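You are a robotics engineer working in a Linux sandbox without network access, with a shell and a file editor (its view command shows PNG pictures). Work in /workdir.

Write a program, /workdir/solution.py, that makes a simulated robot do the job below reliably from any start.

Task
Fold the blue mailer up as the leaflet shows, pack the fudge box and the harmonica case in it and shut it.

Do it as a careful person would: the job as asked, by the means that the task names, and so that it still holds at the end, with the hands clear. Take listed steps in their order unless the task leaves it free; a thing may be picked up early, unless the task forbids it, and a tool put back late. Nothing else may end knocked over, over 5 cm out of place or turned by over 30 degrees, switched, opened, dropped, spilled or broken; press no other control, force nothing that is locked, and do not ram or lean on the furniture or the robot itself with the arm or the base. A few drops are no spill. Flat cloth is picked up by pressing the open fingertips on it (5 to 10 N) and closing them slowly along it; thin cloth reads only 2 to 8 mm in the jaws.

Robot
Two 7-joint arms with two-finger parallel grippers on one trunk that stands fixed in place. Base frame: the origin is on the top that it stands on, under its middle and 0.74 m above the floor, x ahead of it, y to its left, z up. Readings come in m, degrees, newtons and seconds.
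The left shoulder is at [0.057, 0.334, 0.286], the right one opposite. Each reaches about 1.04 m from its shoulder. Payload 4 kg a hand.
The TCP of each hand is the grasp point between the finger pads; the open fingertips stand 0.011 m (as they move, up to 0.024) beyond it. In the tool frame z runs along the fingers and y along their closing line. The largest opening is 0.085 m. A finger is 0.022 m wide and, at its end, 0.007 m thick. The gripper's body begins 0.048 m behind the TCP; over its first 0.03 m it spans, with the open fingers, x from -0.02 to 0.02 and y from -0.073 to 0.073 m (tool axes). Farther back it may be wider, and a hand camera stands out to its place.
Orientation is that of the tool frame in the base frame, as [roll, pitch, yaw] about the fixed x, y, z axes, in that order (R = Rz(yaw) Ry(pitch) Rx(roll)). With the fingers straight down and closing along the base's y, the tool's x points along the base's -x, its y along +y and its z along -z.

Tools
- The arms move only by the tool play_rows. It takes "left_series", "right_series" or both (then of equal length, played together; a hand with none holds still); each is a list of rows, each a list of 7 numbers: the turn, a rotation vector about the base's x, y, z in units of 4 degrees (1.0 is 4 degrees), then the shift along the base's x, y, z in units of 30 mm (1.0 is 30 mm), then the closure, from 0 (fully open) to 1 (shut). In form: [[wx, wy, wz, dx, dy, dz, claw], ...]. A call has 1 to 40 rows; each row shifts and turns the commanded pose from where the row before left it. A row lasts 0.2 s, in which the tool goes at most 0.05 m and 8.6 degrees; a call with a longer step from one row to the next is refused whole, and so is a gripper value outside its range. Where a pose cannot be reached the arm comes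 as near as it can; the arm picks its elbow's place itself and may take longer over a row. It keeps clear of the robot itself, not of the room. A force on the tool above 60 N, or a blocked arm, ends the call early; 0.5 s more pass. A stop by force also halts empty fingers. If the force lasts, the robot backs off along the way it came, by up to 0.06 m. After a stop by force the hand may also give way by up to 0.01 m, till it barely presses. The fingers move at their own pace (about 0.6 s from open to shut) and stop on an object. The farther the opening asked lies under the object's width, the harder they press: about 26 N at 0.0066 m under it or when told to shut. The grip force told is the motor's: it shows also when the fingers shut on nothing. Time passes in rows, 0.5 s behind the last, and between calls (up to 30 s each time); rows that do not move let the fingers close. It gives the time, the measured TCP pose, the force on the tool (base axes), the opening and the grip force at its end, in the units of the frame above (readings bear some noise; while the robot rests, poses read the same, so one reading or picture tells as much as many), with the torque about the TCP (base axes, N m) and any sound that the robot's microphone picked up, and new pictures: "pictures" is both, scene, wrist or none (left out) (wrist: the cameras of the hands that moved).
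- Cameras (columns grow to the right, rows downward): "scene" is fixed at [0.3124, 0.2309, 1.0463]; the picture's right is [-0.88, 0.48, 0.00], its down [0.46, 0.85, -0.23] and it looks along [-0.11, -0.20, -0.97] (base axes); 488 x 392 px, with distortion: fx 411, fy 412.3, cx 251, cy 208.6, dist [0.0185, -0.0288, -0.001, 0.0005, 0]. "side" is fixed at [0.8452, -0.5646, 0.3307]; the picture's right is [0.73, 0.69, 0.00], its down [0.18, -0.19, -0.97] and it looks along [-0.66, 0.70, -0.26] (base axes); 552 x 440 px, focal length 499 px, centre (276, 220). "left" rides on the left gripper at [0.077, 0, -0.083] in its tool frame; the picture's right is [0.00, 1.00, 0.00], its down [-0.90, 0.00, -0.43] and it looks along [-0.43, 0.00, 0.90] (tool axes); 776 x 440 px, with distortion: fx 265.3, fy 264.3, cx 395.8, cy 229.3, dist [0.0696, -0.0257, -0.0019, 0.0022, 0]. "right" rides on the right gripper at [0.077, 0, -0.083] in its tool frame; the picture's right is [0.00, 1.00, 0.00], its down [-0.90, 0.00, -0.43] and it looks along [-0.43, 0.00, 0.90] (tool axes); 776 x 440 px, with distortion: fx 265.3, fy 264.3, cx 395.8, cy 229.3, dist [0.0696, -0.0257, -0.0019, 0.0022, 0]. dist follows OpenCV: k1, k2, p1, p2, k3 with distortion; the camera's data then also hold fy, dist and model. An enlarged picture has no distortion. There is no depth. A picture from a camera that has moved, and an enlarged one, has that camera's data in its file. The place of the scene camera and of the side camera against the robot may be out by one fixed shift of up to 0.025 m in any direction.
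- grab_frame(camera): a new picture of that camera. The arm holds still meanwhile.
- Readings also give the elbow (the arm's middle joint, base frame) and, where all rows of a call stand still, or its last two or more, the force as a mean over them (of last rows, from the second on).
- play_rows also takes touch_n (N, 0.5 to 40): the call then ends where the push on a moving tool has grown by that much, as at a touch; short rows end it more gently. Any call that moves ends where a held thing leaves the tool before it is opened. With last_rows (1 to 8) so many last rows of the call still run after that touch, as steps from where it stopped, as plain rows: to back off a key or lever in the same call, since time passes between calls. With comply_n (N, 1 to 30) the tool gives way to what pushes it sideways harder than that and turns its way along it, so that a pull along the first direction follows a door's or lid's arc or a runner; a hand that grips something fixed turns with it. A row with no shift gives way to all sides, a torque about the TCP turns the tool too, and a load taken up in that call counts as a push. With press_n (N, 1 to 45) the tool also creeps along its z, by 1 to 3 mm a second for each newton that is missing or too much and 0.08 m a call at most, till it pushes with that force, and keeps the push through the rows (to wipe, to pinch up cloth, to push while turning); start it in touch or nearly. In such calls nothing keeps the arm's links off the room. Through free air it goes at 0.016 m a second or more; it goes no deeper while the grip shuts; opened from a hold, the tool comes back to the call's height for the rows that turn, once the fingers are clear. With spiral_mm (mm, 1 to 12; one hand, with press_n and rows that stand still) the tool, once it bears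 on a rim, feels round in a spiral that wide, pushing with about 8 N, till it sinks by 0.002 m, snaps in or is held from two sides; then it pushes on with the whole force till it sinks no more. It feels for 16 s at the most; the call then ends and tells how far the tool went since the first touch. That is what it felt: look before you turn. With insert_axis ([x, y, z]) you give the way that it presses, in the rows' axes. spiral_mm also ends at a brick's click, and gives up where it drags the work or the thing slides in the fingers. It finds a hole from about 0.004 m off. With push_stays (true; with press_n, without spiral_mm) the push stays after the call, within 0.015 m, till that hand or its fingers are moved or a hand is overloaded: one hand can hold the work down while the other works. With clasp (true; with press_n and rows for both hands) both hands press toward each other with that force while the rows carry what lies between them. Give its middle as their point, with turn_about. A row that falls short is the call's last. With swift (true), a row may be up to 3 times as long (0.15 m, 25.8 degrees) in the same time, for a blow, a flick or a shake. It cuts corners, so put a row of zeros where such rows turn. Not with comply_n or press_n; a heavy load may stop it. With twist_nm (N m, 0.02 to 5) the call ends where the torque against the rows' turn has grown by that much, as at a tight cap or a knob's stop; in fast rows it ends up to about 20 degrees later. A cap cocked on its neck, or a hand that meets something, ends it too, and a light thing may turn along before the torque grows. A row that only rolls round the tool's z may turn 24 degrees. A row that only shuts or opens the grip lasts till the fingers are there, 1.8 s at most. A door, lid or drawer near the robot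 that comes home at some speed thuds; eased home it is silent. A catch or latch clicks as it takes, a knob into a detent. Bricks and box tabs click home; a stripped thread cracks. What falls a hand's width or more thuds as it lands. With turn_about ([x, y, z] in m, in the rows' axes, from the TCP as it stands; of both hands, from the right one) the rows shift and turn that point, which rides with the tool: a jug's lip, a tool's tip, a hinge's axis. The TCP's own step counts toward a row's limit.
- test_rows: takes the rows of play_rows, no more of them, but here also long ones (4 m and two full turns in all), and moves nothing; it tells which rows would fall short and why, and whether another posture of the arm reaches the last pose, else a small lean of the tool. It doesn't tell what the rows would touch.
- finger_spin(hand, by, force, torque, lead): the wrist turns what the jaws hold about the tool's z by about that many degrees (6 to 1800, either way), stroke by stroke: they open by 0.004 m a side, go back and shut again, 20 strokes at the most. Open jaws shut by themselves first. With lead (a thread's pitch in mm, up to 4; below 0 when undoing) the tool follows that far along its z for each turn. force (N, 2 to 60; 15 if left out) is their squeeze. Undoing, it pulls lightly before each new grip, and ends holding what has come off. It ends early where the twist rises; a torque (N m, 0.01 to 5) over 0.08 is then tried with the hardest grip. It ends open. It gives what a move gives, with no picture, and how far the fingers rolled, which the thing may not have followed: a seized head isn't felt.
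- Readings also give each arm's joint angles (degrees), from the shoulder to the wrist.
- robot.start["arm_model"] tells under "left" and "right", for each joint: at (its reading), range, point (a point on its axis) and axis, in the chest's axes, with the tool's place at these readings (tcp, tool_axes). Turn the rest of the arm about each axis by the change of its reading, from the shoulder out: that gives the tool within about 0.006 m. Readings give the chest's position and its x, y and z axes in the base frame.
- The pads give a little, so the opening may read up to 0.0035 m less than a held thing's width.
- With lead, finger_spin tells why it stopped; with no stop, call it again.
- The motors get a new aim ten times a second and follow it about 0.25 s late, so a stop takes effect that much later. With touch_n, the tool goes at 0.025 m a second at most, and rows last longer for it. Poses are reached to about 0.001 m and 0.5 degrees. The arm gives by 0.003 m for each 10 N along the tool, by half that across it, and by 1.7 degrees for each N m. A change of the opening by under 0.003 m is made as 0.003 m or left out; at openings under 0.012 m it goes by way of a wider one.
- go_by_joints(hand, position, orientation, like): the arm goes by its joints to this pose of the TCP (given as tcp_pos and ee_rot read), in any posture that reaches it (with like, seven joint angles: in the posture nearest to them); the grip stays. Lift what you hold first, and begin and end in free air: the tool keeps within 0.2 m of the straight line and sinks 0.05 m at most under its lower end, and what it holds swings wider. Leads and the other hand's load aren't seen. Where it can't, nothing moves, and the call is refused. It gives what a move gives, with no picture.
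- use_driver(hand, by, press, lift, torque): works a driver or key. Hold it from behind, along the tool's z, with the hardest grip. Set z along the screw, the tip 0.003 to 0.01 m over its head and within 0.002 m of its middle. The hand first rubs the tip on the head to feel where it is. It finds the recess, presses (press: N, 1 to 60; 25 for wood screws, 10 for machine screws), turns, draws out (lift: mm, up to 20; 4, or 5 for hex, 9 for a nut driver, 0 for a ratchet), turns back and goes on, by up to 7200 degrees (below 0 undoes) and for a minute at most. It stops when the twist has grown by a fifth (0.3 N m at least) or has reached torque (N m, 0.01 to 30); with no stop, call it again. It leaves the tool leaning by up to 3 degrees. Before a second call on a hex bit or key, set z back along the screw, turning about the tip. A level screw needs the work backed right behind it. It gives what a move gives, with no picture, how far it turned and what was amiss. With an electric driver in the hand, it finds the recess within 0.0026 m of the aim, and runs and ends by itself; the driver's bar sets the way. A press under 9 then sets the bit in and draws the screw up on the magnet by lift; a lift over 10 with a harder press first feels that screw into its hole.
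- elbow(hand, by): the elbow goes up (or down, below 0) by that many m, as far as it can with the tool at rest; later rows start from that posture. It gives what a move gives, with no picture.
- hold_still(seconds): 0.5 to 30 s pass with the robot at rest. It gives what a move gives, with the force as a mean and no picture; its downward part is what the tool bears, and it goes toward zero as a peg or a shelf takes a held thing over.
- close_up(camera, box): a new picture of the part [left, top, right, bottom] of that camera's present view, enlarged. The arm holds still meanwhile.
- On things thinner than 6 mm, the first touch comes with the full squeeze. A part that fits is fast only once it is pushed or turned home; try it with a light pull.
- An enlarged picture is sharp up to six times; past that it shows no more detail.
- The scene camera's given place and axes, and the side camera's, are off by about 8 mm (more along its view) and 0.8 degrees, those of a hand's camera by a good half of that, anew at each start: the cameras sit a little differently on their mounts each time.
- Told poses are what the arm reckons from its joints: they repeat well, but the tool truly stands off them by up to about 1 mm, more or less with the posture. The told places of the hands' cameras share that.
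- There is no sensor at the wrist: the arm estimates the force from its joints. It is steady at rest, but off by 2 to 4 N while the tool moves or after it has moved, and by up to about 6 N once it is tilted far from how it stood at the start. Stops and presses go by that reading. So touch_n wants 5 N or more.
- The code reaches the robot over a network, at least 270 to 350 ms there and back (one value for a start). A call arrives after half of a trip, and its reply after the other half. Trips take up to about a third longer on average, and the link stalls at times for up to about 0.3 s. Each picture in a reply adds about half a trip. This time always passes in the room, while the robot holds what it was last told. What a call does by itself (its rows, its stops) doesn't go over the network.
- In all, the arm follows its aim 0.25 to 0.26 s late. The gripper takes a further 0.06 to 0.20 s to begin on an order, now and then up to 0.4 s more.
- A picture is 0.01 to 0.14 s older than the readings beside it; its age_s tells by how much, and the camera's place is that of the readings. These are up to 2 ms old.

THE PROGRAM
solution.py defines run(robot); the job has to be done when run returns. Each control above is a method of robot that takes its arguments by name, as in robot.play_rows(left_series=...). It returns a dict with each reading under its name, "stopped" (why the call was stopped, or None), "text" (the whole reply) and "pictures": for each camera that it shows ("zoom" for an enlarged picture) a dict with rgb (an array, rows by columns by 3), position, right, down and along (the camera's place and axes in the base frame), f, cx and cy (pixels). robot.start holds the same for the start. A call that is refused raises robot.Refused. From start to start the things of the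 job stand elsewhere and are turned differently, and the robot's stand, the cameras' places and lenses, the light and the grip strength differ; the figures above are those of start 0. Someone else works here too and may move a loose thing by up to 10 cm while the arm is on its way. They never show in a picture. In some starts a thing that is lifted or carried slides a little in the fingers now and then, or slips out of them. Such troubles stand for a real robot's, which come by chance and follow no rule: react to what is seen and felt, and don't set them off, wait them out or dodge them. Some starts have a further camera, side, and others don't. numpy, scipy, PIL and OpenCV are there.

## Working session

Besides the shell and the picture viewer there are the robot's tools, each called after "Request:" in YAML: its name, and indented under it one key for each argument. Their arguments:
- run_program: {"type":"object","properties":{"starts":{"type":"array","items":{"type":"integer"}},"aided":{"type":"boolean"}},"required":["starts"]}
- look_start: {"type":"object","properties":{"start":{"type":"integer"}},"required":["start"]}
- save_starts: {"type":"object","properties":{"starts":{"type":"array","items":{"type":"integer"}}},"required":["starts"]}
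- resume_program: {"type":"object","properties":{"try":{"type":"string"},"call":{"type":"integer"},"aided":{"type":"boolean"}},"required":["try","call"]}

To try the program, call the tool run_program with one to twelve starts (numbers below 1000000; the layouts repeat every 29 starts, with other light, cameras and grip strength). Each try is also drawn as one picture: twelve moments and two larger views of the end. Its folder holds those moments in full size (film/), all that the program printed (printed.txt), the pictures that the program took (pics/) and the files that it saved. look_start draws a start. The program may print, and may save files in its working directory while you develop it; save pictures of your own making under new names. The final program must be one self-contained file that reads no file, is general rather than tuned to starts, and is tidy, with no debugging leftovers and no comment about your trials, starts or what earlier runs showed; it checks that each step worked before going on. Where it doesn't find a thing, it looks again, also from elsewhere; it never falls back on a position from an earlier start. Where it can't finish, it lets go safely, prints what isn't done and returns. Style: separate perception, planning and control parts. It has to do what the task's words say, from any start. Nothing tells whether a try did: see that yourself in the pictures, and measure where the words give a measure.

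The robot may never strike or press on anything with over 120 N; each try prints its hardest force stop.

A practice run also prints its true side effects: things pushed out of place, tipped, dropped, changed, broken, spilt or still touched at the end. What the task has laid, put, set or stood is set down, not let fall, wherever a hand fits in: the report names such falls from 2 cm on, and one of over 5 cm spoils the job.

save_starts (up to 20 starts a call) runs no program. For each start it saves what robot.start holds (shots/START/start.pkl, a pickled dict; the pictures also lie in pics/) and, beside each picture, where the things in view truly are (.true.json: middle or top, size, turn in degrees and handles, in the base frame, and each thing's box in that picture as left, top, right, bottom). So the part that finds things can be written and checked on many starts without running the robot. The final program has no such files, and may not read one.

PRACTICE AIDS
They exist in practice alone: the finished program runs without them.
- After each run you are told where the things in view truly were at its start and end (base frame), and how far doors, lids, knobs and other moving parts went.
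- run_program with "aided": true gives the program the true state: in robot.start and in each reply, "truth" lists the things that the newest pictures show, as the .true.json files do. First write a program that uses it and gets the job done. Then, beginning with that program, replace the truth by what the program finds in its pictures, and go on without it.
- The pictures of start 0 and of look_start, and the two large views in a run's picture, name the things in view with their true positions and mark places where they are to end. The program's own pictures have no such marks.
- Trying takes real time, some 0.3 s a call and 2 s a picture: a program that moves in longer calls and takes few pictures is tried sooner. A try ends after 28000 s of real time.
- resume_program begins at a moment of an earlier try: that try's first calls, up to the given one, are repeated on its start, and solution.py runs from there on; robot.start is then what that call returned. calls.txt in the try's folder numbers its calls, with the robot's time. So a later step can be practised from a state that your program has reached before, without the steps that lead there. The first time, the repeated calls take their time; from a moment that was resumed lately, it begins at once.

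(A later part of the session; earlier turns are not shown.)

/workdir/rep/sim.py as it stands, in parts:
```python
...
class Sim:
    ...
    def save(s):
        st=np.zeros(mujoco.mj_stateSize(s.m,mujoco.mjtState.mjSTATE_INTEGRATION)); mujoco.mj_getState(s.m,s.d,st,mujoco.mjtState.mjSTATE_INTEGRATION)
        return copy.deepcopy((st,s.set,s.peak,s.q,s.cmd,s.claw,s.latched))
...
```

View /workdir/runs/099_start449/film.png

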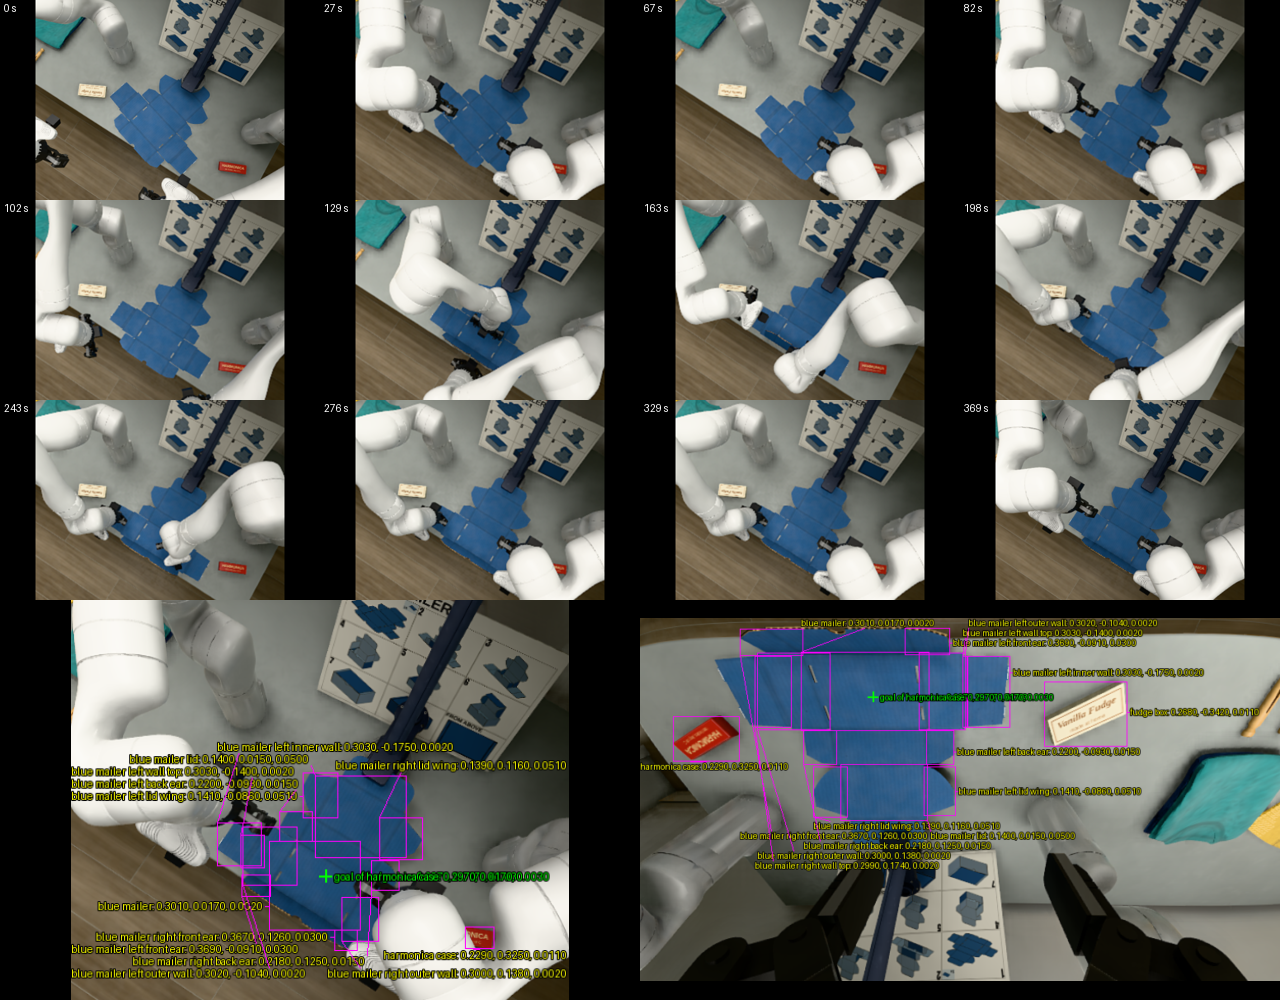

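View /workdir/runs/099_start450/film.png

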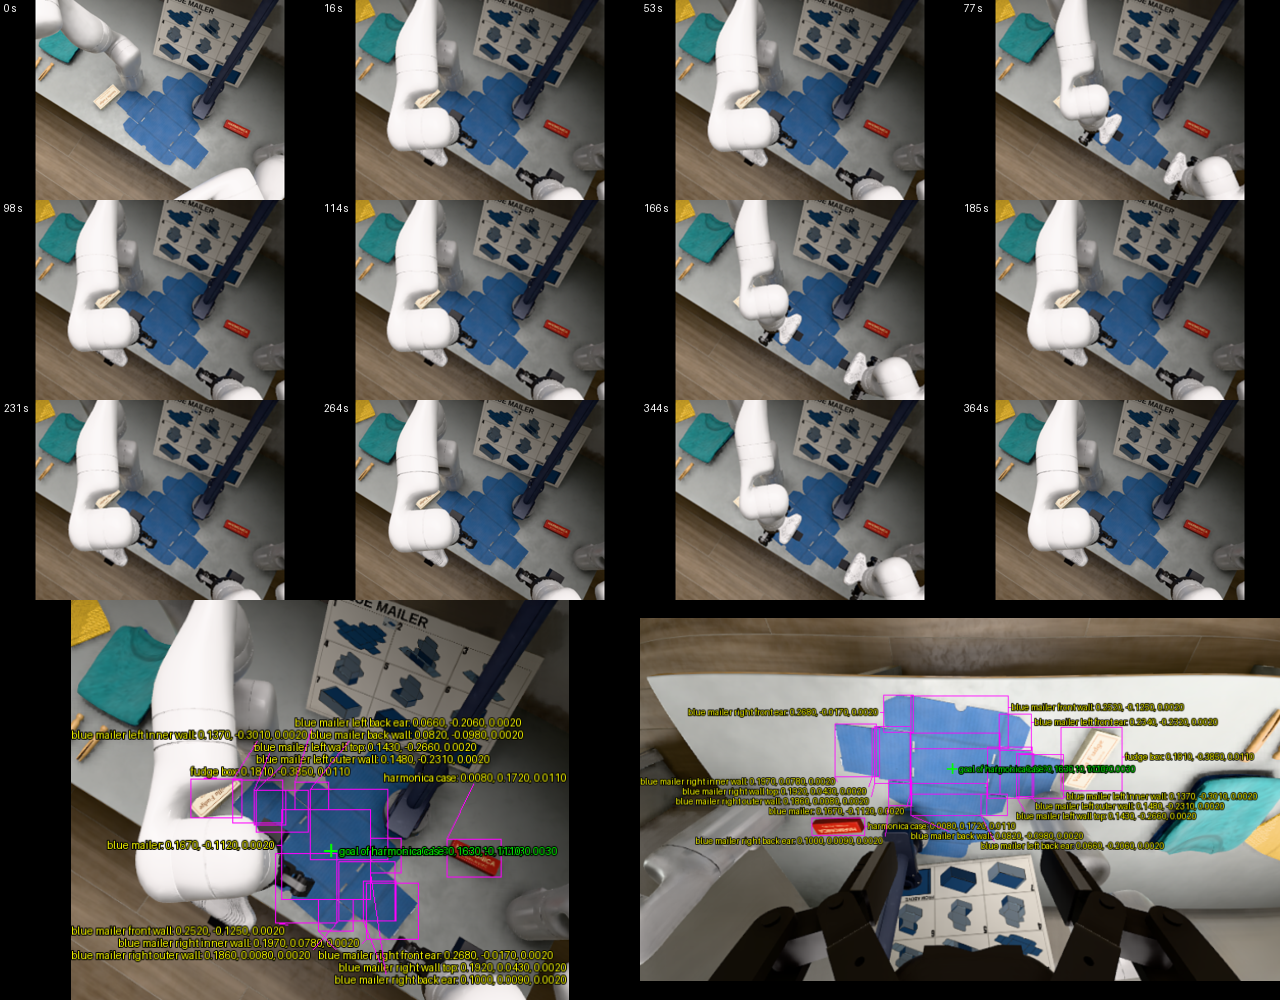

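```bash
cd /workdir && cat src/e_job.py
```

```text
# ================================================================================================ the job
class Job:
    """The steps in the leaflet's order. Each one checks its result and raises Trouble if that is not there."""

    def __init__(self, robot):
        self.robot = robot
        self.hands = Hands(robot)
        self.eyes = Eyes(robot, self.hands)
        self.place = self.edge = None       # of the mailer; x of the table's front edge
        self.items = {}                     # where each item was last seen
        self.holds = {}                     # for each hand that holds the mailer: its plan and the path to let go
        self.carried = {}                   # the item that a hand has taken
        self.astray = {}                    # for an item last seen on its way into the box: the hand that took it

    def steps(self):
        return [("laying the blank ready", self.lay_ready), ("lifting the front wall", self.open_front),
                ("creasing the back wall", self.crease_back), ("standing the back wall up", self.stand_back),
                ("standing the front wall up", self.stand_front),
                *((f"turning in the {hand} ears", lambda hand=hand: self.turn_ears(hand)) for hand in HANDS),
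                *((f"rolling in the {hand} side wall", lambda hand=hand: self.fold_side(hand)) for hand in HANDS),
                *((f"turning in the {hand} lid wing", lambda hand=hand: self.turn_wing(hand)) for hand in HANDS),
                ("creasing the tuck", self.bend_tuck),
                ("packing the fudge box", lambda: self.pack(FUDGE, 24)),
                ("packing the harmonica case", lambda: self.pack(HARMONICA, 37)),
                ("shutting the lid", self.shut), ("pushing the box back from the table's edge", self.secure)]

    def run(self):
        steps = self.steps()
        for number, (name, step) in enumerate(steps):
            if not self.attempt(name, step):
                print("Not done: " + ", ".join(name for name, _ in steps[number:]) + ".")
                return

    def attempt(self, name, step, tries=4):
        for number in range(tries):
            try:
                if number and self.place is not None:
                    self.locate_anew()
                step()
                return True
            except (Trouble, self.robot.Refused) as trouble:
                print(f"Trouble in {name}: {trouble}")
                self.withdraw()
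        return False

    # ---- hands
    def side(self, hand):
        return Side(self.place, hand)

    def hold(self, hand, plan):
        """This hand holds the mailer as `plan` says; then the other one lets go."""
        if hand not in self.holds or self.holds[hand][0] is not plan:
            self.let_go(hand)
            take, leave, thickness = plan(self.side(hand))
            self.hands.move_one(hand, take)
            if thickness:
                self.require_pinch(hand, "the wall", thickness)
            self.holds[hand] = plan, leave
        self.let_go(OTHER[hand])

    def let_go(self, hand):
        if hand in self.holds:
            self.hands.move_one(hand, self.holds.pop(hand)[1])

    def is_pinching(self, hand, thickness):
        return -1.2 - thickness / 15 < self.hands.opening(hand) - thickness < 4.5

    def require_pinch(self, hand, what, thickness=CARD):
        require(self.is_pinching(hand, thickness), f"{what} is not between the fingers")

    def unwind(self, *hands):
        """Gives each of these free arms a fresh posture if it needs one."""
        for hand in filter(self.hands.is_wound, hands):
            here = self.hands.aim[hand]
            self.hands.escape_by_joints(hand, ways_out(here), out_in_front(hand))
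            self.hands.move_one(hand, [here])

    def withdraw(self):
        """Sets down what is carried, opens both hands and takes them up and away."""
        self.holds.clear()
        for hand in self.hands.crossed_first():
            try:
                item = self.carried.pop(hand, None)
                if item and (self.is_pinching(hand, item.width) or self.is_pinching(hand, item.height)):
                    self.hands.move_one(hand, [self.hands.aim[hand].at_height(0.002, speed=0.05)], touch_n=10)
                here = self.hands.measured(hand)
                wide = min(item.width * MM + 0.008 if item else here.opening + 0.025, MAX_OPENING)
                self.hands.move_one(hand, [here.shifted(opening=wide, pause=0.6)])
                self.hands.escape(hand, ways_out(self.hands.aim[hand]), survey_pose(hand))
            except (Trouble, self.robot.Refused) as trouble:
                print(f"Trouble in withdrawing the {hand} hand: {trouble}")

    # ---- looking
    def look(self, hand, pose):
        self.hands.move_one(hand, [pose])
        return self.eyes.view(hand)

    def look_with_both(self, pose_of):
        self.hands.move(*([pose_of(hand)] for hand in HANDS))
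        self.unwind(*HANDS)
        return [self.eyes.view(hand) for hand in HANDS]

    def settle(self, place, share, least=0.45):
        require(share > least, "the mailer is not where it was")
        self.place = place

    def locate(self, sights, reach=0.024, least=0.45):
        rough = search_near(sights, self.place, reach)
        place, share = fit_place(sights, rough, 0.006)
        self.settle(place, share if is_near(place, rough, 0.02, 8) else 0, least)

    def locate_by_flap(self, hand):
        view = self.look(hand, over_flap(self.side(hand)))
        self.locate([(view, flat_edges(FLAP_OUTLINE, [SIGN[hand]]))])
        return view

    def locate_box(self):
        views = self.look_with_both(lambda hand: waiting(self.side(hand)))
        self.locate([(view, box_edges(view, self.place)) for view in views], 0.04)
        return views

    def ready_box(self):
        """Lets go of the folded box and finds it. If it has left the work place, slides it back by a side wall."""
        for hand in HANDS:
            self.let_go(hand)
        self.locate_box()
        if not is_near(self.place, work_place(self.edge), 0.025, 8):
            self.slide(hand_beside(self.place), work_place(self.edge))

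    def slide(self, hand, goal):
        self.hold(hand, hold_side_wall)
        self.hands.move_one(hand, slide_box(hand, self.place, goal))
        self.place = goal
        self.holds[hand] = None, hold_side_wall(self.side(hand)).leave
        self.let_go(hand)
        self.locate_box()

    def make_room(self, hand):
        """Slides the box away from what lies too close to it on this hand's side."""
        self.slide(OTHER[hand], work_place(self.edge) - vec(0, SIGN[hand] * 0.06, 0))

    def locate_anew(self):
        """Searches widely for the mailer, however far it is folded."""
        views = self.look_with_both(survey_pose)
        self.locate([(view, edges) for view in views for edges in (flat_edges(FLAP_OUTLINE), box_edges(view, self.place))], 0.12, 0.2)

    def require_bare(self, view, points, what):
        require(view.blue_share(points) < 0.3, f"{what} has not stayed up")

    def find_blank(self, views, calibrate=False):
        sights = [(view, flat_edges(HALF_BLANK)) for view in views]
        rough, _ = fit_place(sights, search_blank(views), 0.02)
        self.settle(*fit_place(sights, rough, 0.016, calibrate))

    def looks_at_table(self):
        """Pictures from one place after another."""
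        for number in (0, 3, 1):
            views = self.look_with_both(lambda hand: survey_pose(hand, number))
            self.hands.move(*([survey_pose(hand)] for hand in HANDS))
            yield views
        yield [self.eyes.view("scene")]

    def find_item(self, item, views=(), best=UNSEEN):
        """Looks on till the item is plain to see on the table; failing that, takes the best sight of it."""
        table = ((self.edge - 0.05) / 2, 0), ((self.edge + 0.05) / 2, 0.56)
        taken = [place for other, place in self.items.items() if other != item]
        for views in itertools.chain([views], self.looks_at_table()):
            for sight in (match_item(view, item, *table) for view in views):
                if not any(is_near(sight.place, place, 0.03, 180) for place in taken):
                    best = plainer(best, sight)
            if best.contrast > PLAIN:
                break
        require(best.contrast > FAINT, f"the {item.name} is not to be seen")
        self.items[item] = best.place

    # ---- making ready
    def survey(self):
        """Finds the flat blank. Seeing it in several ways also tells how each camera sits on its hand."""
        views = [view for number in (2, 0, 1) for view in self.look_with_both(lambda hand: survey_pose(hand, number))]
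        self.find_blank(views, calibrate=True)
        return views[2:]

    def take_stock(self):
        for hand in self.hands.crossed_first():
            self.hands.go_by_joints(hand, survey_pose(hand))
        views = self.survey()
        self.edge = table_edge(views[2:])
        self.items.clear()
        for item in (HARMONICA, FUDGE):
            self.find_item(item, views)

    def lay_ready(self):
        """Takes the items out of the way and slides the blank to where both hands can work on it."""
        self.take_stock()
        for _ in range(20):
            room, ready = Room(self.place, self.edge), is_ready(self.place, self.edge)
            hindering = [item for item in ITEMS if room.gap(item, self.items[item]) < 0.008 or ready and not self.is_handy(item)]
            if hindering:
                self.park(hindering[0], room)
            elif ready:
                self.survey()
                self.hold_blank()
                return
            else:
                self.slide_blank()
            self.find_blank(self.look_with_both(survey_pose))
        raise Trouble("the blank does not come to its place")

    def hold_blank(self):
        self.hands.move(*([before_flap(self.side(hand))] for hand in HANDS))
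        self.unwind(*HANDS)
        self.hold("right", hold_base)
        self.locate([(self.eyes.view("left"), flat_edges(HALF_BLANK))])

    def slide_blank(self):
        paths = drag(self.place, self.edge)
        self.hands.move(**{hand: paths[hand][0][:1] if hand in paths else [aside(hand)] for hand in HANDS})
        self.hands.move(**{hand: down[1:] for hand, (down, _) in paths.items()})
        self.hands.move(**{hand: on + [survey_pose(hand)] for hand, (_, on) in paths.items()})

    def ways(self, item, goal, stands, obstacles=STAND):
        others = [item_balls(other, place) for other, place in self.items.items() if other != item]
        return ways_to_shift(stands, item, self.items[item], goal, self.edge, np.vstack([obstacles, *others]))

    def ways_to_stage(self, item, box):
        hand = hand_beside(self.items[item])
        stands = {hand: {hand: waiting(Side(box, hand)), OTHER[hand]: aside(OTHER[hand])}}
        return self.ways(item, staging_place(Side(box, hand)), stands, np.vstack([STAND, box_balls(box)]))

    def is_handy(self, item):
        """Whether the item can be fetched with ease from where it lies once the box stands."""
        way = next(self.ways_to_stage(item, work_place(self.edge)), None)
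        return way is not None and way.lean <= 30 and not way.skew

    def park(self, item, room):
        hand = hand_beside(self.items[item])
        goals = [place for place in parking_places(hand, self.edge) if room.gap(item, place) > 0.015]
        require(goals, f"there is no room for the {item.name}")
        stands = {each: {each: survey_pose(each), OTHER[each]: aside(OTHER[each])} for each in (hand, OTHER[hand])}
        self.shift(item, lambda: (way for goal in goals for way in self.ways(item, goal, stands)))

    # ---- the items
    def sight_item(self, hand, item, place, lean):
        """A close look from over the item and, if that leaves doubt, looks from elsewhere. Returns its place, with the heading kept."""
        stand, sight = dict(self.hands.aim), UNSEEN
        for back in (110, 190):
            view = self.look(hand, item_grip(item, place, lean, jaw_gap(), back=back))
            sight = plainer(sight, match_item(view, item, place[:2], (0.11, 0.11)))
            if sight.contrast > PLAIN:
                self.items[item] = sight.place
                break
        else:
            self.hands.move_one(hand, [over_item(item, place, lean), stand[hand]])
            self.find_item(item, best=sight)
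            self.take_stand(hand, stand)
        return aligned(self.items[item], place)

    def grip_item(self, hand, item, place, lean=0, skew=0):
        del self.items[item]
        self.hands.move_one(hand, [over_item(item, place, lean), item_grip(item, place, lean, jaw_gap(skew), back=28)])
        met = self.hands.move_one(hand, [item_grip(item, place, lean, jaw_gap(skew), speed=25)], touch_n=12)
        require(not met, f"the fingers met the {item.name}")
        self.hands.move_one(hand, [item_grip(item, place, lean, speed=60, pause=0.6)])
        self.require_pinch(hand, f"the {item.name}", item.width)
        self.carried[hand] = item

    def shift(self, item, ways):
        """Sets the item down at another place on the table, in the first of the `ways` that the arm can go."""
        for _ in range(3):
            way = next((way for way in ways() if self.try_way(way)), None)
            require(way is not None, f"the {item.name} cannot be reached")
            place = squared(self.sight_item(way.hand, item, way.place, way.lean), way.lean, way.skew)
            if is_near(place, way.place, 0.008, 5):
                break
            self.take_stand(way.hand, way.stand)
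        require(is_near(place, way.place, 0.03, 20), f"the {item.name} has been moved")
        hand, lean, goal = way.hand, way.lean, way.goal
        self.grip_item(hand, item, place, lean, way.skew)
        self.hands.move_one(hand, carry(item, place, goal, lean, self.edge), carrying=True)
        self.hands.move_one(hand, [item_grip(item, goal, lean, speed=25)], carrying=True, touch_n=10)
        here = self.hands.aim[hand]
        self.hands.move_one(hand, [here.shifted(opening=(item.width + jaw_gap()) * MM, speed=0.06, pause=0.4), over_item(item, goal, lean)])
        self.items[self.carried.pop(hand)] = goal
        self.hands.move_one(hand, [way.stand[hand]])
        self.unwind(hand)

    def take_stand(self, hand, stand):
        """Both hands go to their poses, this one last."""
        for each in (OTHER[hand], hand):
            if np.linalg.norm(self.hands.aim[each].p - stand[each].p) > 0.005:
                self.hands.move_one(each, [stand[each]])

    def try_way(self, way):
        self.take_stand(way.hand, way.stand)
        return self.hands.can_play(way.hand, way.path)

    def stage(self, item):
        """Brings the item beside the box. Returns the hand on that side."""
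        if item not in self.items:
            self.find_item(item)
        hand = hand_beside(self.items[item])
        goal = staging_place(self.side(hand))
        if not is_near(aligned(self.items[item], goal), goal, 0.015, 15):
            if next(self.ways_to_stage(item, self.place), None) is None:
                self.make_room(hand)
            self.shift(item, lambda: self.ways_to_stage(item, self.place))
        return hand

    def pack(self, item, depth):
        """Lays the item in the box, with the fingertips `depth` mm over the table."""
        if item in self.astray and self.track_down(self.astray[item], item):
            return
        self.astray.pop(item, None)
        self.ready_box()
        hand = self.stage(item)
        side = self.side(hand)
        place = self.sight_item(hand, item, staging_place(side), 0)
        require(is_near(place, staging_place(side), 0.025, 25), f"the {item.name} has been moved")
        self.grip_item(hand, item, place)
        self.astray[item] = hand
        over, down, away = into_box(side, item, place, depth)
        self.hands.move_one(hand, over + down, carrying=True)
        self.hands.move_one(hand, away)
        del self.carried[hand]
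        packed = any(share_inside(self.look(hand, pose), item, self.place) > 0.15 for pose in over_box(side))
        require(packed, f"the {item.name} is not in the box")
        self.hands.move_one(hand, [waiting(side)])

    def track_down(self, hand, item):
        """Finds an item that got away and sees to it that it lies flat on the table again.
        Returns True instead if it lies down in the box, where the fingers do not fit beside it."""
        for _ in range(3):
            views = self.locate_box() + [self.look(hand, pose) for pose in over_box(self.side(hand))]
            self.hands.move_one(hand, [waiting(self.side(hand))])
            lie = find_lie(views, item, self.place, self.edge)
            if lie.vote < 0.25 or is_flat_on_table(item, lie):
                return False
            grip = next(grips_on_lie(item, lie, self.place), None)
            if grip:
                self.retrieve(self.side(hand), item, lie, grip)
            elif is_down_in_box(item, lie, self.place):
                return True
            else:
                self.make_room(hand)
        raise Trouble(f"the {item.name} does not come to lie flat")

    def retrieve(self, side, item, lie, grip):
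        hand = side.hand
        self.hands.move_one(hand, down_to_lie(item, lie, grip, self.place))
        require(not self.hands.move_one(hand, [grip], touch_n=12), f"the fingers met the {item.name}")
        self.hands.move_one(hand, [grip.shifted(opening=(item.height - 6) * MM, speed=0.06, pause=0.8)])
        on_edge = self.is_pinching(hand, item.height)
        self.require_pinch(hand, f"the {item.name}", item.height if on_edge else item.width)
        self.carried[hand] = item
        over, down = take_back(side, item, lie, self.hands.aim[hand], on_edge)
        self.hands.move_one(hand, over, carrying=True)
        self.hands.move_one(hand, [down], carrying=True, touch_n=15)
        del self.carried[hand]
        free = self.hands.aim[hand].shifted(opening=(self.hands.opening(hand) + 12) * MM, speed=0.06, pause=0.6)
        self.hands.move_one(hand, [free, free.shifted(-0.11 * free.axes[:, 2]), waiting(side)])

    # ---- folding
    def open_front(self):
        if not self.holds:
            self.hold_blank()
        side = self.side("left")
        self.hands.move(left=lift_front(side) + bend_front(side, 130, 0.8))
        self.require_bare(self.look("left", before_flap(side)), side.patch((30, 80), (-114, -102)), "the front wall")

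    def crease_back(self):
        self.hold("right", hold_base)
        self.hands.move(left=pinch_front(self.side("left")))
        self.require_pinch("left", "the front wall")
        del self.holds["right"]
        self.hands.move(right=[self.hands.aim["right"].shifted(0.03 * UP)])
        self.place = swinging_place(self.edge)
        side = self.side("left")
        take, leave, _ = hold_back_wall(self.side("right"))
        self.hands.move(left=[front_grip(side, lean=8, speed=60)], right=take[:1])
        self.hands.move(right=take[1:])
        self.hands.move(left=swing_base(side))
        self.require_pinch("left", "the front wall")
        self.hands.move(right=leave)
        self.place = work_place(self.edge)
        side = self.side("left")
        self.hands.move(left=free_lid(side, drawn_out(self.edge)))
        self.hold("right", hold_flap)
        self.hands.move(left=leave_front(side))
        self.require_bare(self.locate_by_flap("left"), side.patch((112, 128), (170, 192)), "the lid")

    def stand_back(self):
        self.hold("right", hold_flap)
        side = self.side("left")
        self.hands.move(left=bend_back(side))
        self.require_bare(self.locate_by_flap("left"), side.patch((88, 110), (92, 98)), "the back wall")

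    def stand_front(self):
        self.hold("right", hold_between_ears)
        side = self.side("left")
        self.hands.move(left=[side.at((120, -140, 150), forward=20)] + bend_front(side, 149, 4.4))
        self.require_bare(self.locate_by_flap("left"), side.patch((88, 110), (-101, -95)), "the front wall")

    def turn_ears(self, hand):
        self.hold(OTHER[hand], hold_between_ears if hand == "left" else hold_flap_root)
        self.locate_by_flap(hand)
        side = self.side(hand)
        self.hands.move_one(hand, [waiting(side)] + bend_front_ear(side) + bend_back_ear(side))
        view = self.locate_by_flap(hand)
        for name, ys in (("front", (-74, -64)), ("back", (64, 74))):
            self.require_bare(view, side.patch((98, 114), ys), f"the {name} ear")

    def brace(self):
        """The right hand sets the front and back wall upright by their ears and keeps them so."""
        if not self.holds:
            self.locate_by_flap("left")
            self.hold("left", hold_flap_root)
            self.locate_by_flap("right")
        self.hold("right", hold_ears)
        view, side = self.locate_by_flap("left"), self.side("left")
        self.require_bare(view, side.patch((112, 124), (73, 77), 120), "the back wall")
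        self.require_bare(view, side.patch((45, 75), (-65, -62), 60), "the front wall")

    def fold_side(self, hand):
        if hand == "left":
            self.brace()
        else:
            if "left" not in self.holds:
                self.locate_by_flap("right")
                self.hold("left", hold_side_wall)
            self.let_go("right")
            self.locate_by_flap("right")
        side = self.side(hand)
        to_pinch, upright = raise_side_wall(side)
        self.hands.move_one(hand, to_pinch)
        self.require_pinch(hand, "the inner wall")
        self.hands.move_one(hand, upright + roll_side_wall(side))
        self.seat(side)

    def seat(self, side):
        """Squeezes the rolled wall, bears down on it and lets it spring open under that load, till both tabs click into their slots."""
        hand, clicks = side.hand, self.hands.sounds.count("click")
        for push in (34, 34, 38, 42, 46, 46):
            self.hands.move_one(hand, [astride(side, 14, 14, 30), astride(side, 14, 0, pause=0.8)])
            clicks += self.hands.sounds.count("click")
            z = 14 - np.clip((push - self.hands.force(hand)[2]) / 2.3, 4, 15)
            self.hands.move_one(hand, [astride(side, z, 0, 25, pause=0.4), astride(side, z - 1, 13, pause=0.8)])
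            clicks += self.hands.sounds.count("click")
            if clicks >= 2:
                self.hands.move_one(hand, [astride(side, z + 2, 13), astride(side, z + 2, 0, pause=0.8)])
                self.holds[hand] = None, leave_side_wall(side)
                return
        raise Trouble("the tabs have not clicked")

    def turn_wing(self, hand):
        if hand == "left" or not self.holds:
            self.ready_box()
        self.hold(OTHER[hand], hold_side_wall)
        side = self.side(hand)
        self.hands.move_one(hand, bend_wing(side))
        self.require_bare(self.look(hand, over_flap(side)), side.patch((108, 124), (66, 74), 125), "the wing")
        self.hands.move_one(hand, [waiting(side)])

    def bend_tuck(self):
        if not self.holds:
            self.ready_box()
        self.hold("left", hold_side_wall)
        to_pinch, over = crease_tuck(self.side("right"))
        self.hands.move(right=to_pinch)
        self.require_pinch("right", "the tuck")
        self.hands.move(right=over)

    def shut(self):
        self.ready_box()
        self.hold("left", hold_rim)
        self.hands.move(right=close_lid(self.side("right")))
        self.let_go("left")
        self.robot.hold_still(seconds=3)
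        require(max(stray_blue(view, self.place) for view in self.locate_box()) < 0.03, "the lid has not stayed shut")

    def secure(self):
        overhang = on_table(self.place, (0, BOX[0, 1], 0))[0] - self.edge
        if overhang > 0:
            self.hands.move(left=[Side(self.place).at((260, -70, 220), forward=10, opening=85)],
                            right=push_back(self.side("right"), overhang + 0.01))
            self.place = self.place - vec(overhang + 0.01, 0, 0)
            self.locate_box()


def run(robot):
    Job(robot).run()
```

```bash
cd /workdir && cat src/b_perception.py; cat dev/off.py
```

```text
# ================================================================================================ perception
# How far a camera may be off: its shift (m), its turn (rad) and how far blue bleeds over an edge (px).
MOUNT_SPREAD = vec(0.003, 0.003, 0.008, 0.006, 0.006, 0.006, 1.0)
FAINT, PLAIN = 0.14, 0.25    # how much an item stands out where it is just to be seen, and where there is no doubt
Sight = namedtuple("Sight", "place contrast")
UNSEEN = Sight(None, 0)
Lie = namedtuple("Lie", "middle axes vote")    # of an item that need not be level; the columns of `axes` run along its edges
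BALL = np.array([unit(v) for v in itertools.product((-1, 0, 1), repeat=3) if any(v)])


def true_shadows(rgb):
    """Undoes the toe of the cameras' tone curve, which makes dark things look more colourful than they are."""
    light = np.where(rgb > 10, ((rgb + 14) / 269) ** 2.4, rgb / 3295)
    toe = np.minimum(light.min(-1, keepdims=True), 0.04)
    return 255 * (light + np.sqrt(toe / 6.25) - toe) ** (1 / 2.2)


def is_blue(rgb):
    red, green, blue = np.moveaxis(rgb + 2, -1, 0)
    return (blue > 1.27 * red) & (blue > 1.1 * green) & (blue > 22)


def warmth(rgb):
    return np.log((rgb[..., 0] + 5) / (rgb[..., 2] + 5))


def looks_like(item, rgb):
    warm = warmth(rgb)
    return (warm > np.where(rgb[..., 0] > 240, 0.02, 0.07)) & (warm < item.hue[1])


class View:
    """One picture with its camera's model, and with its colours set so that the table is grey.
    `mount` corrects the told place of the camera. Where the `hidden` solids stand in the picture, it reads NaN."""

    def __init__(self, camera, picture, mount, hidden=()):
        self.camera, self.picture, self.mount = camera, picture, mount
        self.position = np.array(picture["position"], float)
        self.axes = np.array([picture["right"], picture["down"], picture["along"]], float)
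        self.rgb = true_shadows(cv2.GaussianBlur(np.asarray(picture["rgb"], np.float32), (0, 0), 0.6))
        self.rgb[self.cover(hidden)] = np.nan
        table = self.colours(level_grid(np.arange(0, 0.3, 0.005), np.arange(-0.46, 0.55, 0.005), 0.0))
        table = table[np.isfinite(table[..., 0]) & ~is_blue(table)] + 1
        if len(table) > 50:
            self.rgb /= np.median(table / table[:, 1:2], axis=0)

    def project(self, points, mount=None):
        mount = self.mount if mount is None else mount
        local = (points - self.position) @ self.axes.T @ Rotation.from_rotvec(mount[3:6]).as_matrix() + mount[:3]
        depth = np.maximum(local[..., 2], 1e-3)
        x, y = local[..., 0] / depth, local[..., 1] / depth
        k1, k2, p1, p2, k3 = self.picture.get("dist", (0, 0, 0, 0, 0))
        square = np.minimum(x * x + y * y, 3.2)
        gain = 1 + k1 * square + k2 * square ** 2 + k3 * square ** 3
        near_x, near_y = np.clip(x, -2, 2), np.clip(y, -2, 2)
        x = x * gain + 2 * p1 * near_x * near_y + p2 * (square + 2 * near_x ** 2)
        y = y * gain + 2 * p2 * near_x * near_y + p1 * (square + 2 * near_y ** 2)
        f = vec(self.picture["f"], self.picture.get("fy", self.picture["f"]))
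        return np.stack([x, y], -1) * f + (self.picture["cx"], self.picture["cy"])

    def cover(self, solids):
        """Which pixels the convex solids (arrays of corners) cover."""
        mask = np.zeros(self.rgb.shape[:2], np.uint8)
        for corners in solids:
            if np.min((corners - self.position) @ self.axes[2]) > 0.01:
                cv2.fillConvexPoly(mask, cv2.convexHull(np.round(self.project(corners)).astype(np.int32)), 1)
        return mask > 0

    def pixels(self, uv):
        """Colours at a two-dimensional array of picture points; NaN where nothing is seen."""
        uv = np.clip(uv, -10, 1e4).astype(np.float32)
        return cv2.remap(self.rgb, uv[..., 0], uv[..., 1], cv2.INTER_LINEAR, borderValue=(np.nan,) * 3)

    def colours(self, points):
        return self.pixels(self.project(points))

    def blue_share(self, points):
        """The share of the lines of sight through these points that end on blue card."""
        colours = self.colours(points)
        return is_blue(colours).sum() / max(np.isfinite(colours[..., 0]).sum(), 1)

    def blue_edges(self, edges, reach):
        """Looks across each expected edge (point, direction, outward direction) for where the blue ends.
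        Returns which were found, the picture points and the edges' normals there."""
        points, tangents, outward = edges
        uv = self.project(points)
        along = self.project(points + tangents * MM) - uv
        across = self.project(points + outward * MM) - uv
        normals = np.stack([along[:, 1], -along[:, 0]], -1) / (np.linalg.norm(along, axis=1, keepdims=True) + 1e-9)
        normals *= np.sign(np.sum(normals * across, 1, keepdims=True))
        limit = 1.5 + reach * self.picture["f"] / np.linalg.norm(points - self.position, axis=1)
        span = int(min(limit.max(), 90)) + 5
        offsets = np.arange(-span, span + 1)
        colours = self.pixels(uv[:, None] + offsets[:, None] * normals[:, None])
        blue, level = is_blue(colours), np.maximum(colours[..., 2] - colours[..., 0], 0)
        fall = level[:, 2:-4] - level[:, 4:-2]
        fits = blue[:, :-6] & ~blue[:, 6:] & np.isfinite(level[:, 6:] + fall) & (np.abs(offsets[3:-3]) <= limit[:, None])
        score = np.where(fits, fall, 0)
        best = np.clip(score.argmax(1), 1, score.shape[1] - 2)
        before, peak, after = (np.nan_to_num(fall[np.arange(len(uv)), best + k]) for k in (-1, 0, 1))
        shift = np.clip(0.5 * (after - before) / np.maximum(2 * peak - before - after, 1e-3), -0.5, 0.5)
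        return score.max(1) > 6, uv + (offsets[3:-3][best] + shift)[:, None] * normals, normals


def edge_samples(lines, spacing=5.0):
    """Points along straight edges (start, end, outward direction; mm), with each edge's two directions."""
    rows = []
    for start, end, outward in lines:
        length = np.linalg.norm(end - start)
        for distance in np.arange(3 + (length - 6) % spacing / 2, length - 2.99, spacing):
            rows.append((start + (end - start) * distance / length, (end - start) / length, outward))
    return np.moveaxis(np.array(rows), 1, 0)


def flat_edges(outline, signs=(1, -1)):
    """The edges of card that lies flat. The outline runs counter-clockwise for x > 0; sign -1 mirrors it."""
    return edge_samples([(vec(s * x0, y0, CARD), vec(s * x1, y1, CARD), unit((s * (y1 - y0), x0 - x1, 0)))
                         for (x0, y0), (x1, y1) in zip(outline, outline[1:]) for s in signs])


def box_edges(view, place):
    """The edges of the folded box at which its blue ends for a camera that looks at it from the front.
    Shadow takes a little off the walls' feet, and the pale cut edge a little off the front wall's rim."""
    (_, front, _), (side, back, top) = BOX
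    eye = seen_from(place, view.position)
    lines = [(vec(-side, y, z), vec(side, y, z), outward) for y, z, outward in ((front + 3, 0, FRONT), (front, top - 5.7, UP))]
    for sign in (1, -1):
        x, z = (side - 2, 0) if sign * eye[0] > side else (side + 1.7, top)
        lines.append((vec(sign * x, front, z), vec(sign * x, back, z), sign * OUT))
    return edge_samples(lines, 4)


def search_near(sights, place, reach):
    """The place within reach at which most edges have blue inside them and none outside; `sights` pairs views with edges."""
    shifts = level_grid(*[np.arange(-reach, reach + MM, 0.004)] * 2, 0).reshape(-1, 1, 3)
    best = (-1, place)
    for yaw in place[2] + 3 * np.arange(-int(reach / 0.008), int(reach / 0.008) + 1):
        score = 0
        for view, (points, _, outward) in sights:
            inside, outside = (view.colours(on_table((*place[:2], yaw), (points + gap * outward)[::2]) + shifts) for gap in (-4, 4))
            score = score + (is_blue(inside) & ~is_blue(outside) & np.isfinite(outside[..., 0])).sum(1)
        if score.max() > best[0]:
            best = (score.max(), vec(*place[:2], yaw) + shifts[score.argmax(), 0])
    return best[1]


def fit_place(sights, place, reach, calibrate=False):
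    """Moves the mailer till its edges lie on those in the pictures.
    With `calibrate` the cameras' mounts are fitted too. Returns the place and the share of the edges that agree."""
    mounts = {view.camera: view.mount for view, _ in sights} if calibrate else {}
    state = np.concatenate([place, *mounts.values()])
    prior = np.concatenate([place, np.zeros(len(state) - 3)])
    spread = np.concatenate([vec(0.05, 0.05, 20)] + [MOUNT_SPREAD] * len(mounts))

    def placed(edges, place):
        return on_table(place, edges[0]), *(edges[1:] @ turn(UP, place[2]).T)

    def misfits(state, found):
        tried, parts = dict(zip(mounts, state[3:].reshape(-1, len(MOUNT_SPREAD)))), []
        for (view, edges), (seen, uv, normals) in zip(sights, found):
            mount = tried.get(view.camera, view.mount)
            parts.append(np.sum((view.project(on_table(state, edges[0][seen]), mount) - uv[seen]) * normals[seen], 1) + mount[6])
        return np.concatenate(parts)

    for reach in np.geomspace(reach, 0.002, 5):
        found = [view.blue_edges(placed(edges, state), reach) for view, edges in sights]
        if sum(seen.sum() for seen, _, _ in found) < 12:
            return state[:3], 0.0
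        state = least_squares(lambda s: np.concatenate([misfits(s, found), (s - prior) / spread]), state,
                              loss="cauchy", f_scale=max(0.7, 200 * reach), x_scale=spread).x
        for mount, fitted in zip(mounts.values(), state[3:].reshape(-1, len(MOUNT_SPREAD))):
            mount[:] = fitted
    in_view = sum(np.isfinite(view.colours(on_table(state, edges[:1]))[..., 0]).sum() for view, edges in sights)
    return state[:3], float(np.sum(np.abs(misfits(state, found)) < 1.5) / max(in_view, 30))


def search_blank(views, step=0.005):
    """The rough place of the flat blank: where its shape covers most blue and has least blue around it."""
    xs, ys = np.arange(-0.25, 0.7, step), np.arange(-0.7, 0.7, step)
    colours = np.array([view.colours(level_grid(xs, ys, CARD * MM)) for view in views])
    evidence = np.where(is_blue(colours).any(0), 1.0, np.where(np.isfinite(colours[..., 0]).any(0), -0.6, 0))
    half = int(0.31 / step)
    evidence = np.pad(evidence.astype(np.float32), half)
    best = (-np.inf, None)
    for yaw in range(-180, 180, 3):
        corners = np.round((on_table((0, 0, yaw), BLANK)[:, 1::-1] / step + half) * 8).astype(np.int32)
        inside = cv2.fillPoly(np.zeros((2 * half + 1,) * 2, np.float32), [corners], 1, shift=3)
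        score = cv2.matchTemplate(evidence, 2 * inside - cv2.dilate(inside, np.ones((7, 7))), cv2.TM_CCORR)
        i, j = np.unravel_index(score.argmax(), score.shape)
        if score[i, j] > best[0]:
            best = (score[i, j], vec(xs[i], ys[j], yaw))
    return best[1]


def table_edge(views):
    """How far ahead the table ends: where its hue gives way to that of the floor."""
    xs = np.arange(0.12, 0.6, 0.001)
    colours = np.concatenate([view.colours(level_grid(xs, np.arange(-0.4, 0.4, 0.004), 0.0)) for view in views], axis=1)
    colours[is_blue(colours)] = np.nan
    hue = np.ma.median(np.ma.masked_invalid(warmth(colours)), axis=1).filled(np.nan)
    rise = np.nan_to_num(hue[8:] - hue[:-8])
    first = np.flatnonzero(rise > 0.15)
    if not len(first):
        return xs[-1]
    near = slice(first[0], first[0] + 12)
    return float(np.average(xs[4:-4][near], weights=np.maximum(rise[near], 0)))


def search_top(view, item, centre, reach, yaws, step, flank=(0, 0, 0)):
    """The best rectangle of the item's size and colour at its height, within `reach` (x, y) of the centre.
    The item's own sides show beside it as far as `flank`. Returns its place and how much it stands out."""
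    length, width = round(item.length * MM / step), round(item.width * MM / step)
    band, count = max(2, round(0.003 / step)), int(np.hypot(*reach) / step)
    margin = band + round(np.linalg.norm(flank) / step)
    us = (np.arange(-count - margin, count + margin + length) - (length - 1) / 2) * step
    vs = (np.arange(-count - margin, count + margin + width) - (width - 1) / 2) * step
    shifts = level_grid(*[np.arange(-count, count + 1) * step] * 2, 0.0)
    best = (vec(*centre, 0), -np.inf)
    for yaw in yaws:
        axes = turn(UP, yaw)
        colours = view.colours(level_grid(us, vs, 0.0) @ axes.T + vec(*centre, item.height * MM))
        seen = np.isfinite(colours[..., 0])
        layers = (colours @ vec(*item.colour), colours.mean(-1), looks_like(item, colours), seen)
        sums = [cv2.integral(np.where(seen, layer, 0).astype(float)) for layer in layers]

        def means(u, v, long, wide):
            u0, u1, v0, v1 = (slice(margin + k, margin + k + 2 * count + 1) for k in (u, u + long, v, v + wide))
            *totals, area = (s[u1, v1] - s[u0, v1] - s[u1, v0] + s[u0, v0] for s in sums)
            return np.where(area > 0.4 * long * wide, totals / np.maximum(area, 1), np.nan)

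        def borders(gap, du=0, dv=0):
            return np.array([means(min(du, 0) - gap, 0, band, width)[0], means(max(du, 0) + gap + length - band, 0, band, width)[0],
                             means(0, min(dv, 0) - gap, length, band)[0], means(0, max(dv, 0) + gap + width - band, length, band)[0]])

        tint, light, alike = means(0, 0, length, width)
        du, dv, _ = np.round(flank @ axes / step).astype(int)
        steps = ((borders(0) + tint) / 2 - (borders(band) + borders(band, du, dv)) / 2) / (light + 25)
        steps[:2] = np.where(np.isnan(steps[:2]), 0.85 * np.minimum(steps[1::-1], steps[2:].min(0)), steps[:2])    # one end may be hidden
        steps = np.nan_to_num(steps, nan=-1.0)
        offsets = (shifts @ axes.T)[..., :2]
        allowed = (alike > 0.6) & np.all(np.abs(offsets) <= reach, -1)
        score = np.where(allowed, (steps.min(0) + 0.5 * np.minimum(steps, 0.6).mean(0)) / 1.5, -1)
        i, j = np.unravel_index(score.argmax(), score.shape)
        if score[i, j] > best[1]:
            best = (vec(*(centre + offsets[i, j]), yaw), score[i, j])
    return best


def match_item(view, item, centre, reach):
    """The place at which the item most likely lies flat on the table, and how much it stands out there."""
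    rough, _ = search_top(view, item, centre, reach, range(0, 180, 6), 0.003)
    flank = (view.position - rough) * (1, 1, 0) * item.height * MM / view.position[2]
    return Sight(*search_top(view, item, rough[:2], (0.012, 0.012), rough[2] + np.arange(-8, 8.1, 1), 0.001, flank))


def plainer(sight, other):
    return other if other.contrast > sight.contrast else sight


def item_votes(rgb, item):
    """How much each colour speaks for the item. Its shaded faces are dark; blue may only be the box hiding it."""
    own = looks_like(item, rgb) & (warmth(rgb) > item.hue[0])
    return np.select([np.isnan(rgb[..., 0]), is_blue(rgb), own, rgb.mean(-1) < 70], [0, -0.3, 1, 0.5], -1)


def item_skin(item):
    """Points all over the item's faces, and for each the outward normal of its face, as long as its share of the area."""
    half, skin, normals = half_sizes(item), [], []
    for axis, sign in itertools.product(range(3), (1, -1)):
        face = list(itertools.product(*([sign] if k == axis else np.linspace(-0.96, 0.96, n) for k, n in enumerate((10, 6, 4)))))
        skin += face
        normals += [sign * np.eye(3)[axis] / half[axis] / len(face)] * len(face)
    return skin * half, np.array(normals)


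def find_lie(views, item, place, edge):
    """How the item lies in, on or near the box: so that its outline covers the most votes in all views.
    The floor beyond the table's edge is too like the items to count."""
    skin, normals = item_skin(item)

    def placed(guesses):
        return on_table(place, guesses[:3].T), Rotation.from_euler("xyz", guesses[3:].T + (0, 0, place[2]), degrees=True)

    def rate(guesses):
        middles, turns = placed(guesses)
        points, facing = middles[..., None, :] + skin @ turns.inv().as_matrix(), normals @ turns.inv().as_matrix()
        score, total = 0, 1e-9
        for view in views:
            sight = view.position - points
            area = np.maximum(np.sum(facing * sight, -1), 0) / np.sum(sight * sight, -1) ** 1.5
            area *= (points - sight * points[..., 2:] / sight[..., 2:])[..., 0] < edge - 0.005
            score, total = score + np.sum(area * item_votes(view.colours(points), item), 1), total + np.sum(area, 1)
        return score, total

    bounds = [(-250, 250), (-130, 110), (8, 95), (-45, 135), (-90, 90), (-135, 135)]
    best = differential_evolution(lambda guesses: -rate(guesses)[0], bounds, strategy="currenttobest1bin", popsize=40, maxiter=80, tol=0,
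                                  mutation=(0.4, 0.9), recombination=0.9, vectorized=True, updating="deferred", polish=False, seed=0).x
    middle, turned = placed(best)
    return Lie(middle, turned.as_matrix(), np.divide(*rate(best[:, None]))[0])


def share_inside(view, item, place):
    """How much of the item's top is seen through the opening of the box."""
    step = 2
    colours = view.colours(on_table(place, level_grid(np.arange(-72, 73, step), np.arange(-46, 47, step), BOX[1, 2])))
    least, most = item.hue
    return np.sum((warmth(colours) > least) & (warmth(colours) < most)) * step ** 2 / (0.75 * item.length * item.width)


def stray_blue(view, place):
    """How much blue card is seen around the folded box, as a share of the box's own area in the picture."""
    def cover(margin):
        return view.cover([on_table(place, list(itertools.product(*(BOX + margin * vec((-1, -1, 0), (1, 1, 1))).T)))])

    return (is_blue(view.rgb) & cover(50) & ~cover(6)).sum() / max(cover(0).sum(), 1)


class Eyes:
    """Takes pictures and marks the robot's own parts in them."""

    def __init__(self, robot, hands):
        self.robot, self.hands = robot, hands
        self.mounts = {camera: np.zeros_like(MOUNT_SPREAD) for camera in HANDS + ("scene",)}

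    def view(self, camera):
        picture = self.robot.grab_frame(camera=camera)["pictures"][camera]
        balls, hidden = [STAND], []
        for hand in HANDS:
            pose, elbow = self.hands.measured(hand), self.hands.elbow(hand)
            balls += [rod(SHOULDER[hand], elbow, 0.05), rod(elbow, pose.wrist(), 0.05)]
            if hand == camera:
                hidden += pose.fingers()
            else:
                balls.append(pose.balls() + vec(0, 0, 0, 0.005))
        hidden += [ball[:3] + BALL * ball[3] for ball in np.vstack(balls)]
        return View(camera, picture, self.mounts[camera], hidden)
"""Offline views of a try's saved pictures."""
import sys, json, glob, os, importlib.util
import numpy as np
from PIL import Image
sys.path.insert(0, "/workdir"); from montage import montage
os.system('cd /workdir; cat src/[a-e]*.py > /tmp/cur.py')
sys.path.insert(0, '/tmp'); import cur; from cur import *
np.set_printoptions(precision=3, suppress=True, linewidth=200)
fmt = lambda p: 'None' if p is None else f'({p[0] * 1000:.1f},{p[1] * 1000:.1f},{p[2]:.1f})'
CAM = np.array([[0, 1, 0], [-0.903, 0, -0.43], [-0.43, 0, 0.903]])
def load(run, name):
    j = json.load(open(f'/workdir/runs/{run}/pics/{name}.json')); j['rgb'] = np.array(Image.open(f'/workdir/runs/{run}/pics/{name}.png').convert('RGB')); return j
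def tool(pic, opening=0.085):
    A = np.array([pic['right'], pic['down'], pic['along']]); axes = A.T @ CAM; u, _, v = np.linalg.svd(axes); axes = u @ v
    return Pose(np.array(pic['position']) - axes @ vec(0.077, 0, -0.083), axes, opening)
def view(run, name, mounts, other=None, opening=0.085):
    pic = load(run, name); cam = name.split('_')[1]; balls, hidden = [STAND], []
    poses = {cam: tool(pic, opening)}
    if other is not None: poses[OTHER[cam]] = tool(load(run, other)) if isinstance(other, str) else other
    for hand, pose in poses.items():
        elbow = pose.elbow(hand); balls += [rod(SHOULDER[hand], elbow, 0.05), rod(elbow, pose.wrist(), 0.05)]
        if hand == cam: hidden += pose.fingers()
        else: balls.append(pose.balls() + vec(0, 0, 0, 0.005))
    hidden += [b[:3] + BALL * b[3] for b in np.vstack(balls)]
    return View(cam, pic, mounts[cam], hidden)
def names(run): return sorted(os.path.basename(f)[:-4] for f in glob.glob(f'/workdir/runs/{run}/pics/*.png') if not os.path.basename(f).startswith('000'))
def calibrate(run, six, mounts=None):
    mounts = mounts or {c: np.zeros(7) for c in HANDS}
    vs = [view(run, n, mounts, six[k ^ 1]) for k, n in enumerate(six)]
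    sights = [(v, flat_edges(HALF_BLANK)) for v in vs]
    rough, _ = fit_place(sights, search_blank(vs), 0.02); p, share = fit_place(sights, rough, 0.016, True)
    return mounts, p, share
import pickle, cv2
def pview(f):
    d = pickle.load(open(f, 'rb')); pic = dict(d['pic']); pic['rgb'] = cv2.imdecode(np.frombuffer(pic['rgb'], np.uint8), 1)
    v = View(d['cam'], pic, np.pad(d['mount'], (0, 7 - len(d['mount'])))); m = np.unpackbits(d['mask'])[:v.rgb[..., 0].size].reshape(v.rgb.shape[:2]) > 0
    v.rgb[m] = np.nan; return v, d
def tplace(d, name='blue mailer'):
    m = d['truth'][name]; return vec(m['centre'][0], m['centre'][1], m['yaw'])
```

```bash
cd /workdir && cut -c1-150 runs/099_start449/calls.txt | sed -n 25,75p; ls runs/099_start449/pics | grep png | tr '\n' ' '; echo; ls runs/099_start450/pics | grep png | head -30 | tr '\n' ' '
```

```text
25 87.9 s grab_frame
26 88.5 s grab_frame
27 91.9 s play_rows
28 92.3 s grab_frame
29 93.0 s grab_frame
30 96.2 s play_rows
31 96.7 s grab_frame
32 97.3 s grab_frame
33 102.5 s play_rows
34 110.3 s play_rows
35 110.9 s grab_frame
36 120.0 s play_rows
37 128.8 s play_rows
38 130.9 s play_rows
39 131.3 s grab_frame
40 138.3 s play_rows
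41 139.3 s play_rows
42 140.8 s play_rows
43 143.1 s play_rows
44 152.0 s play_rows
45 154.1 s play_rows
46 158.3 s play_rows
47 163.0 s play_rows
48 167.7 s play_rows
49 170.8 s play_rows
50 172.8 s play_rows
51 173.3 s grab_frame
52 182.4 s play_rows
53 191.3 s play_rows
54 198.3 s play_rows
55 200.3 s play_rows
56 200.8 s grab_frame
57 202.7 s play_rows
58 203.1 s test_rows
59 206.6 s play_rows
60 208.2 s play_rows
61 208.6 s test_rows
62 213.2 s play_rows
63 214.2 s play_rows
64 214.7 s grab_frame
65 215.3 s grab_frame
66 224.7 s play_rows
67 233.7 s play_rows
68 242.6 s play_rows
69 249.6 s play_rows
70 251.7 s play_rows
71 252.2 s grab_frame
72 254.2 s play_rows
73 254.5 s test_rows
74 258.0 s play_rows
75 259.6 s play_rows
000_left.png 000_right.png 000_scene.png 000_side.png 006_left.png 007_right.png 010_left.png 011_right.png 013_left.png 014_right.png 022_left.png 023_right.png 030_left.png 031_right.png 034_left.png 035_right.png 037_left.png 038_right.png 041_left.png 042_right.png 047_left.png 053_left.png 069_left.png 076_left.png 085_left.png 086_right.png 094_left.png 103_left.png 104_right.png 112_left.png 121_left.png 122_right.png 130_left.png 
000_left.png 000_right.png 000_scene.png 000_side.png 006_left.png 007_right.png 010_left.png 011_right.png 013_left.png 014_right.png 018_left.png 019_right.png 023_left.png 024_right.png 028_left.png 029_right.png 031_scene.png 040_left.png 041_right.png 047_left.png 048_right.png 051_left.png 052_right.png 054_left.png 055_right.png 058_left.png 059_right.png 063_left.png 064_right.png 068_left.png 
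```

```bash
cd /workdir && cat montage.py | head -30; python3 - <<'E'
import sys; sys.path.insert(0,'/workdir')
from PIL import Image
def m(run,names,out,cols=2):
    ims=[Image.open(f'/workdir/runs/{run}/pics/{n}.png').convert('RGB') for n in names]
    w,h=776,440; rows=(len(ims)+cols-1)//cols
    M=Image.new('RGB',(w*cols,h*rows))
    for k,i in enumerate(ims): M.paste(i,((k%cols)*w,(k//cols)*h))
    M.save(out)
m('099_start450',['010_left','011_right','013_left','014_right','024_right','031_scene'],'v/a.png')
m('099_start449',['047_left','053_left','069_left','076_left','085_left','086_right'],'v/b.png')
E
```

```text
import sys
from PIL import Image, ImageDraw
def montage(files, out, cols=4, scale=1.0, labels=None):
    ims=[Image.open(f).convert('RGB') if isinstance(f,str) else f for f in files]
    w=max(i.width for i in ims); h=max(i.height for i in ims)
    w=int(w*scale);h=int(h*scale)
    rows=(len(ims)+cols-1)//cols
    M=Image.new('RGB',(w*cols,h*rows))
    for k,i in enumerate(ims):
        i=i.resize((int(i.width*scale),int(i.height*scale)),Image.LANCZOS)
        d=ImageDraw.Draw(i); d.text((3,3),labels[k] if labels else (files[k][-28:] if isinstance(files[k],str) else str(k)),fill=(255,255,0))
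        M.paste(i,((k%cols)*w,(k//cols)*h))
    M.save(out)
if __name__=='__main__':
    montage(sys.argv[4:],sys.argv[1],int(sys.argv[2]),float(sys.argv[3]))
```

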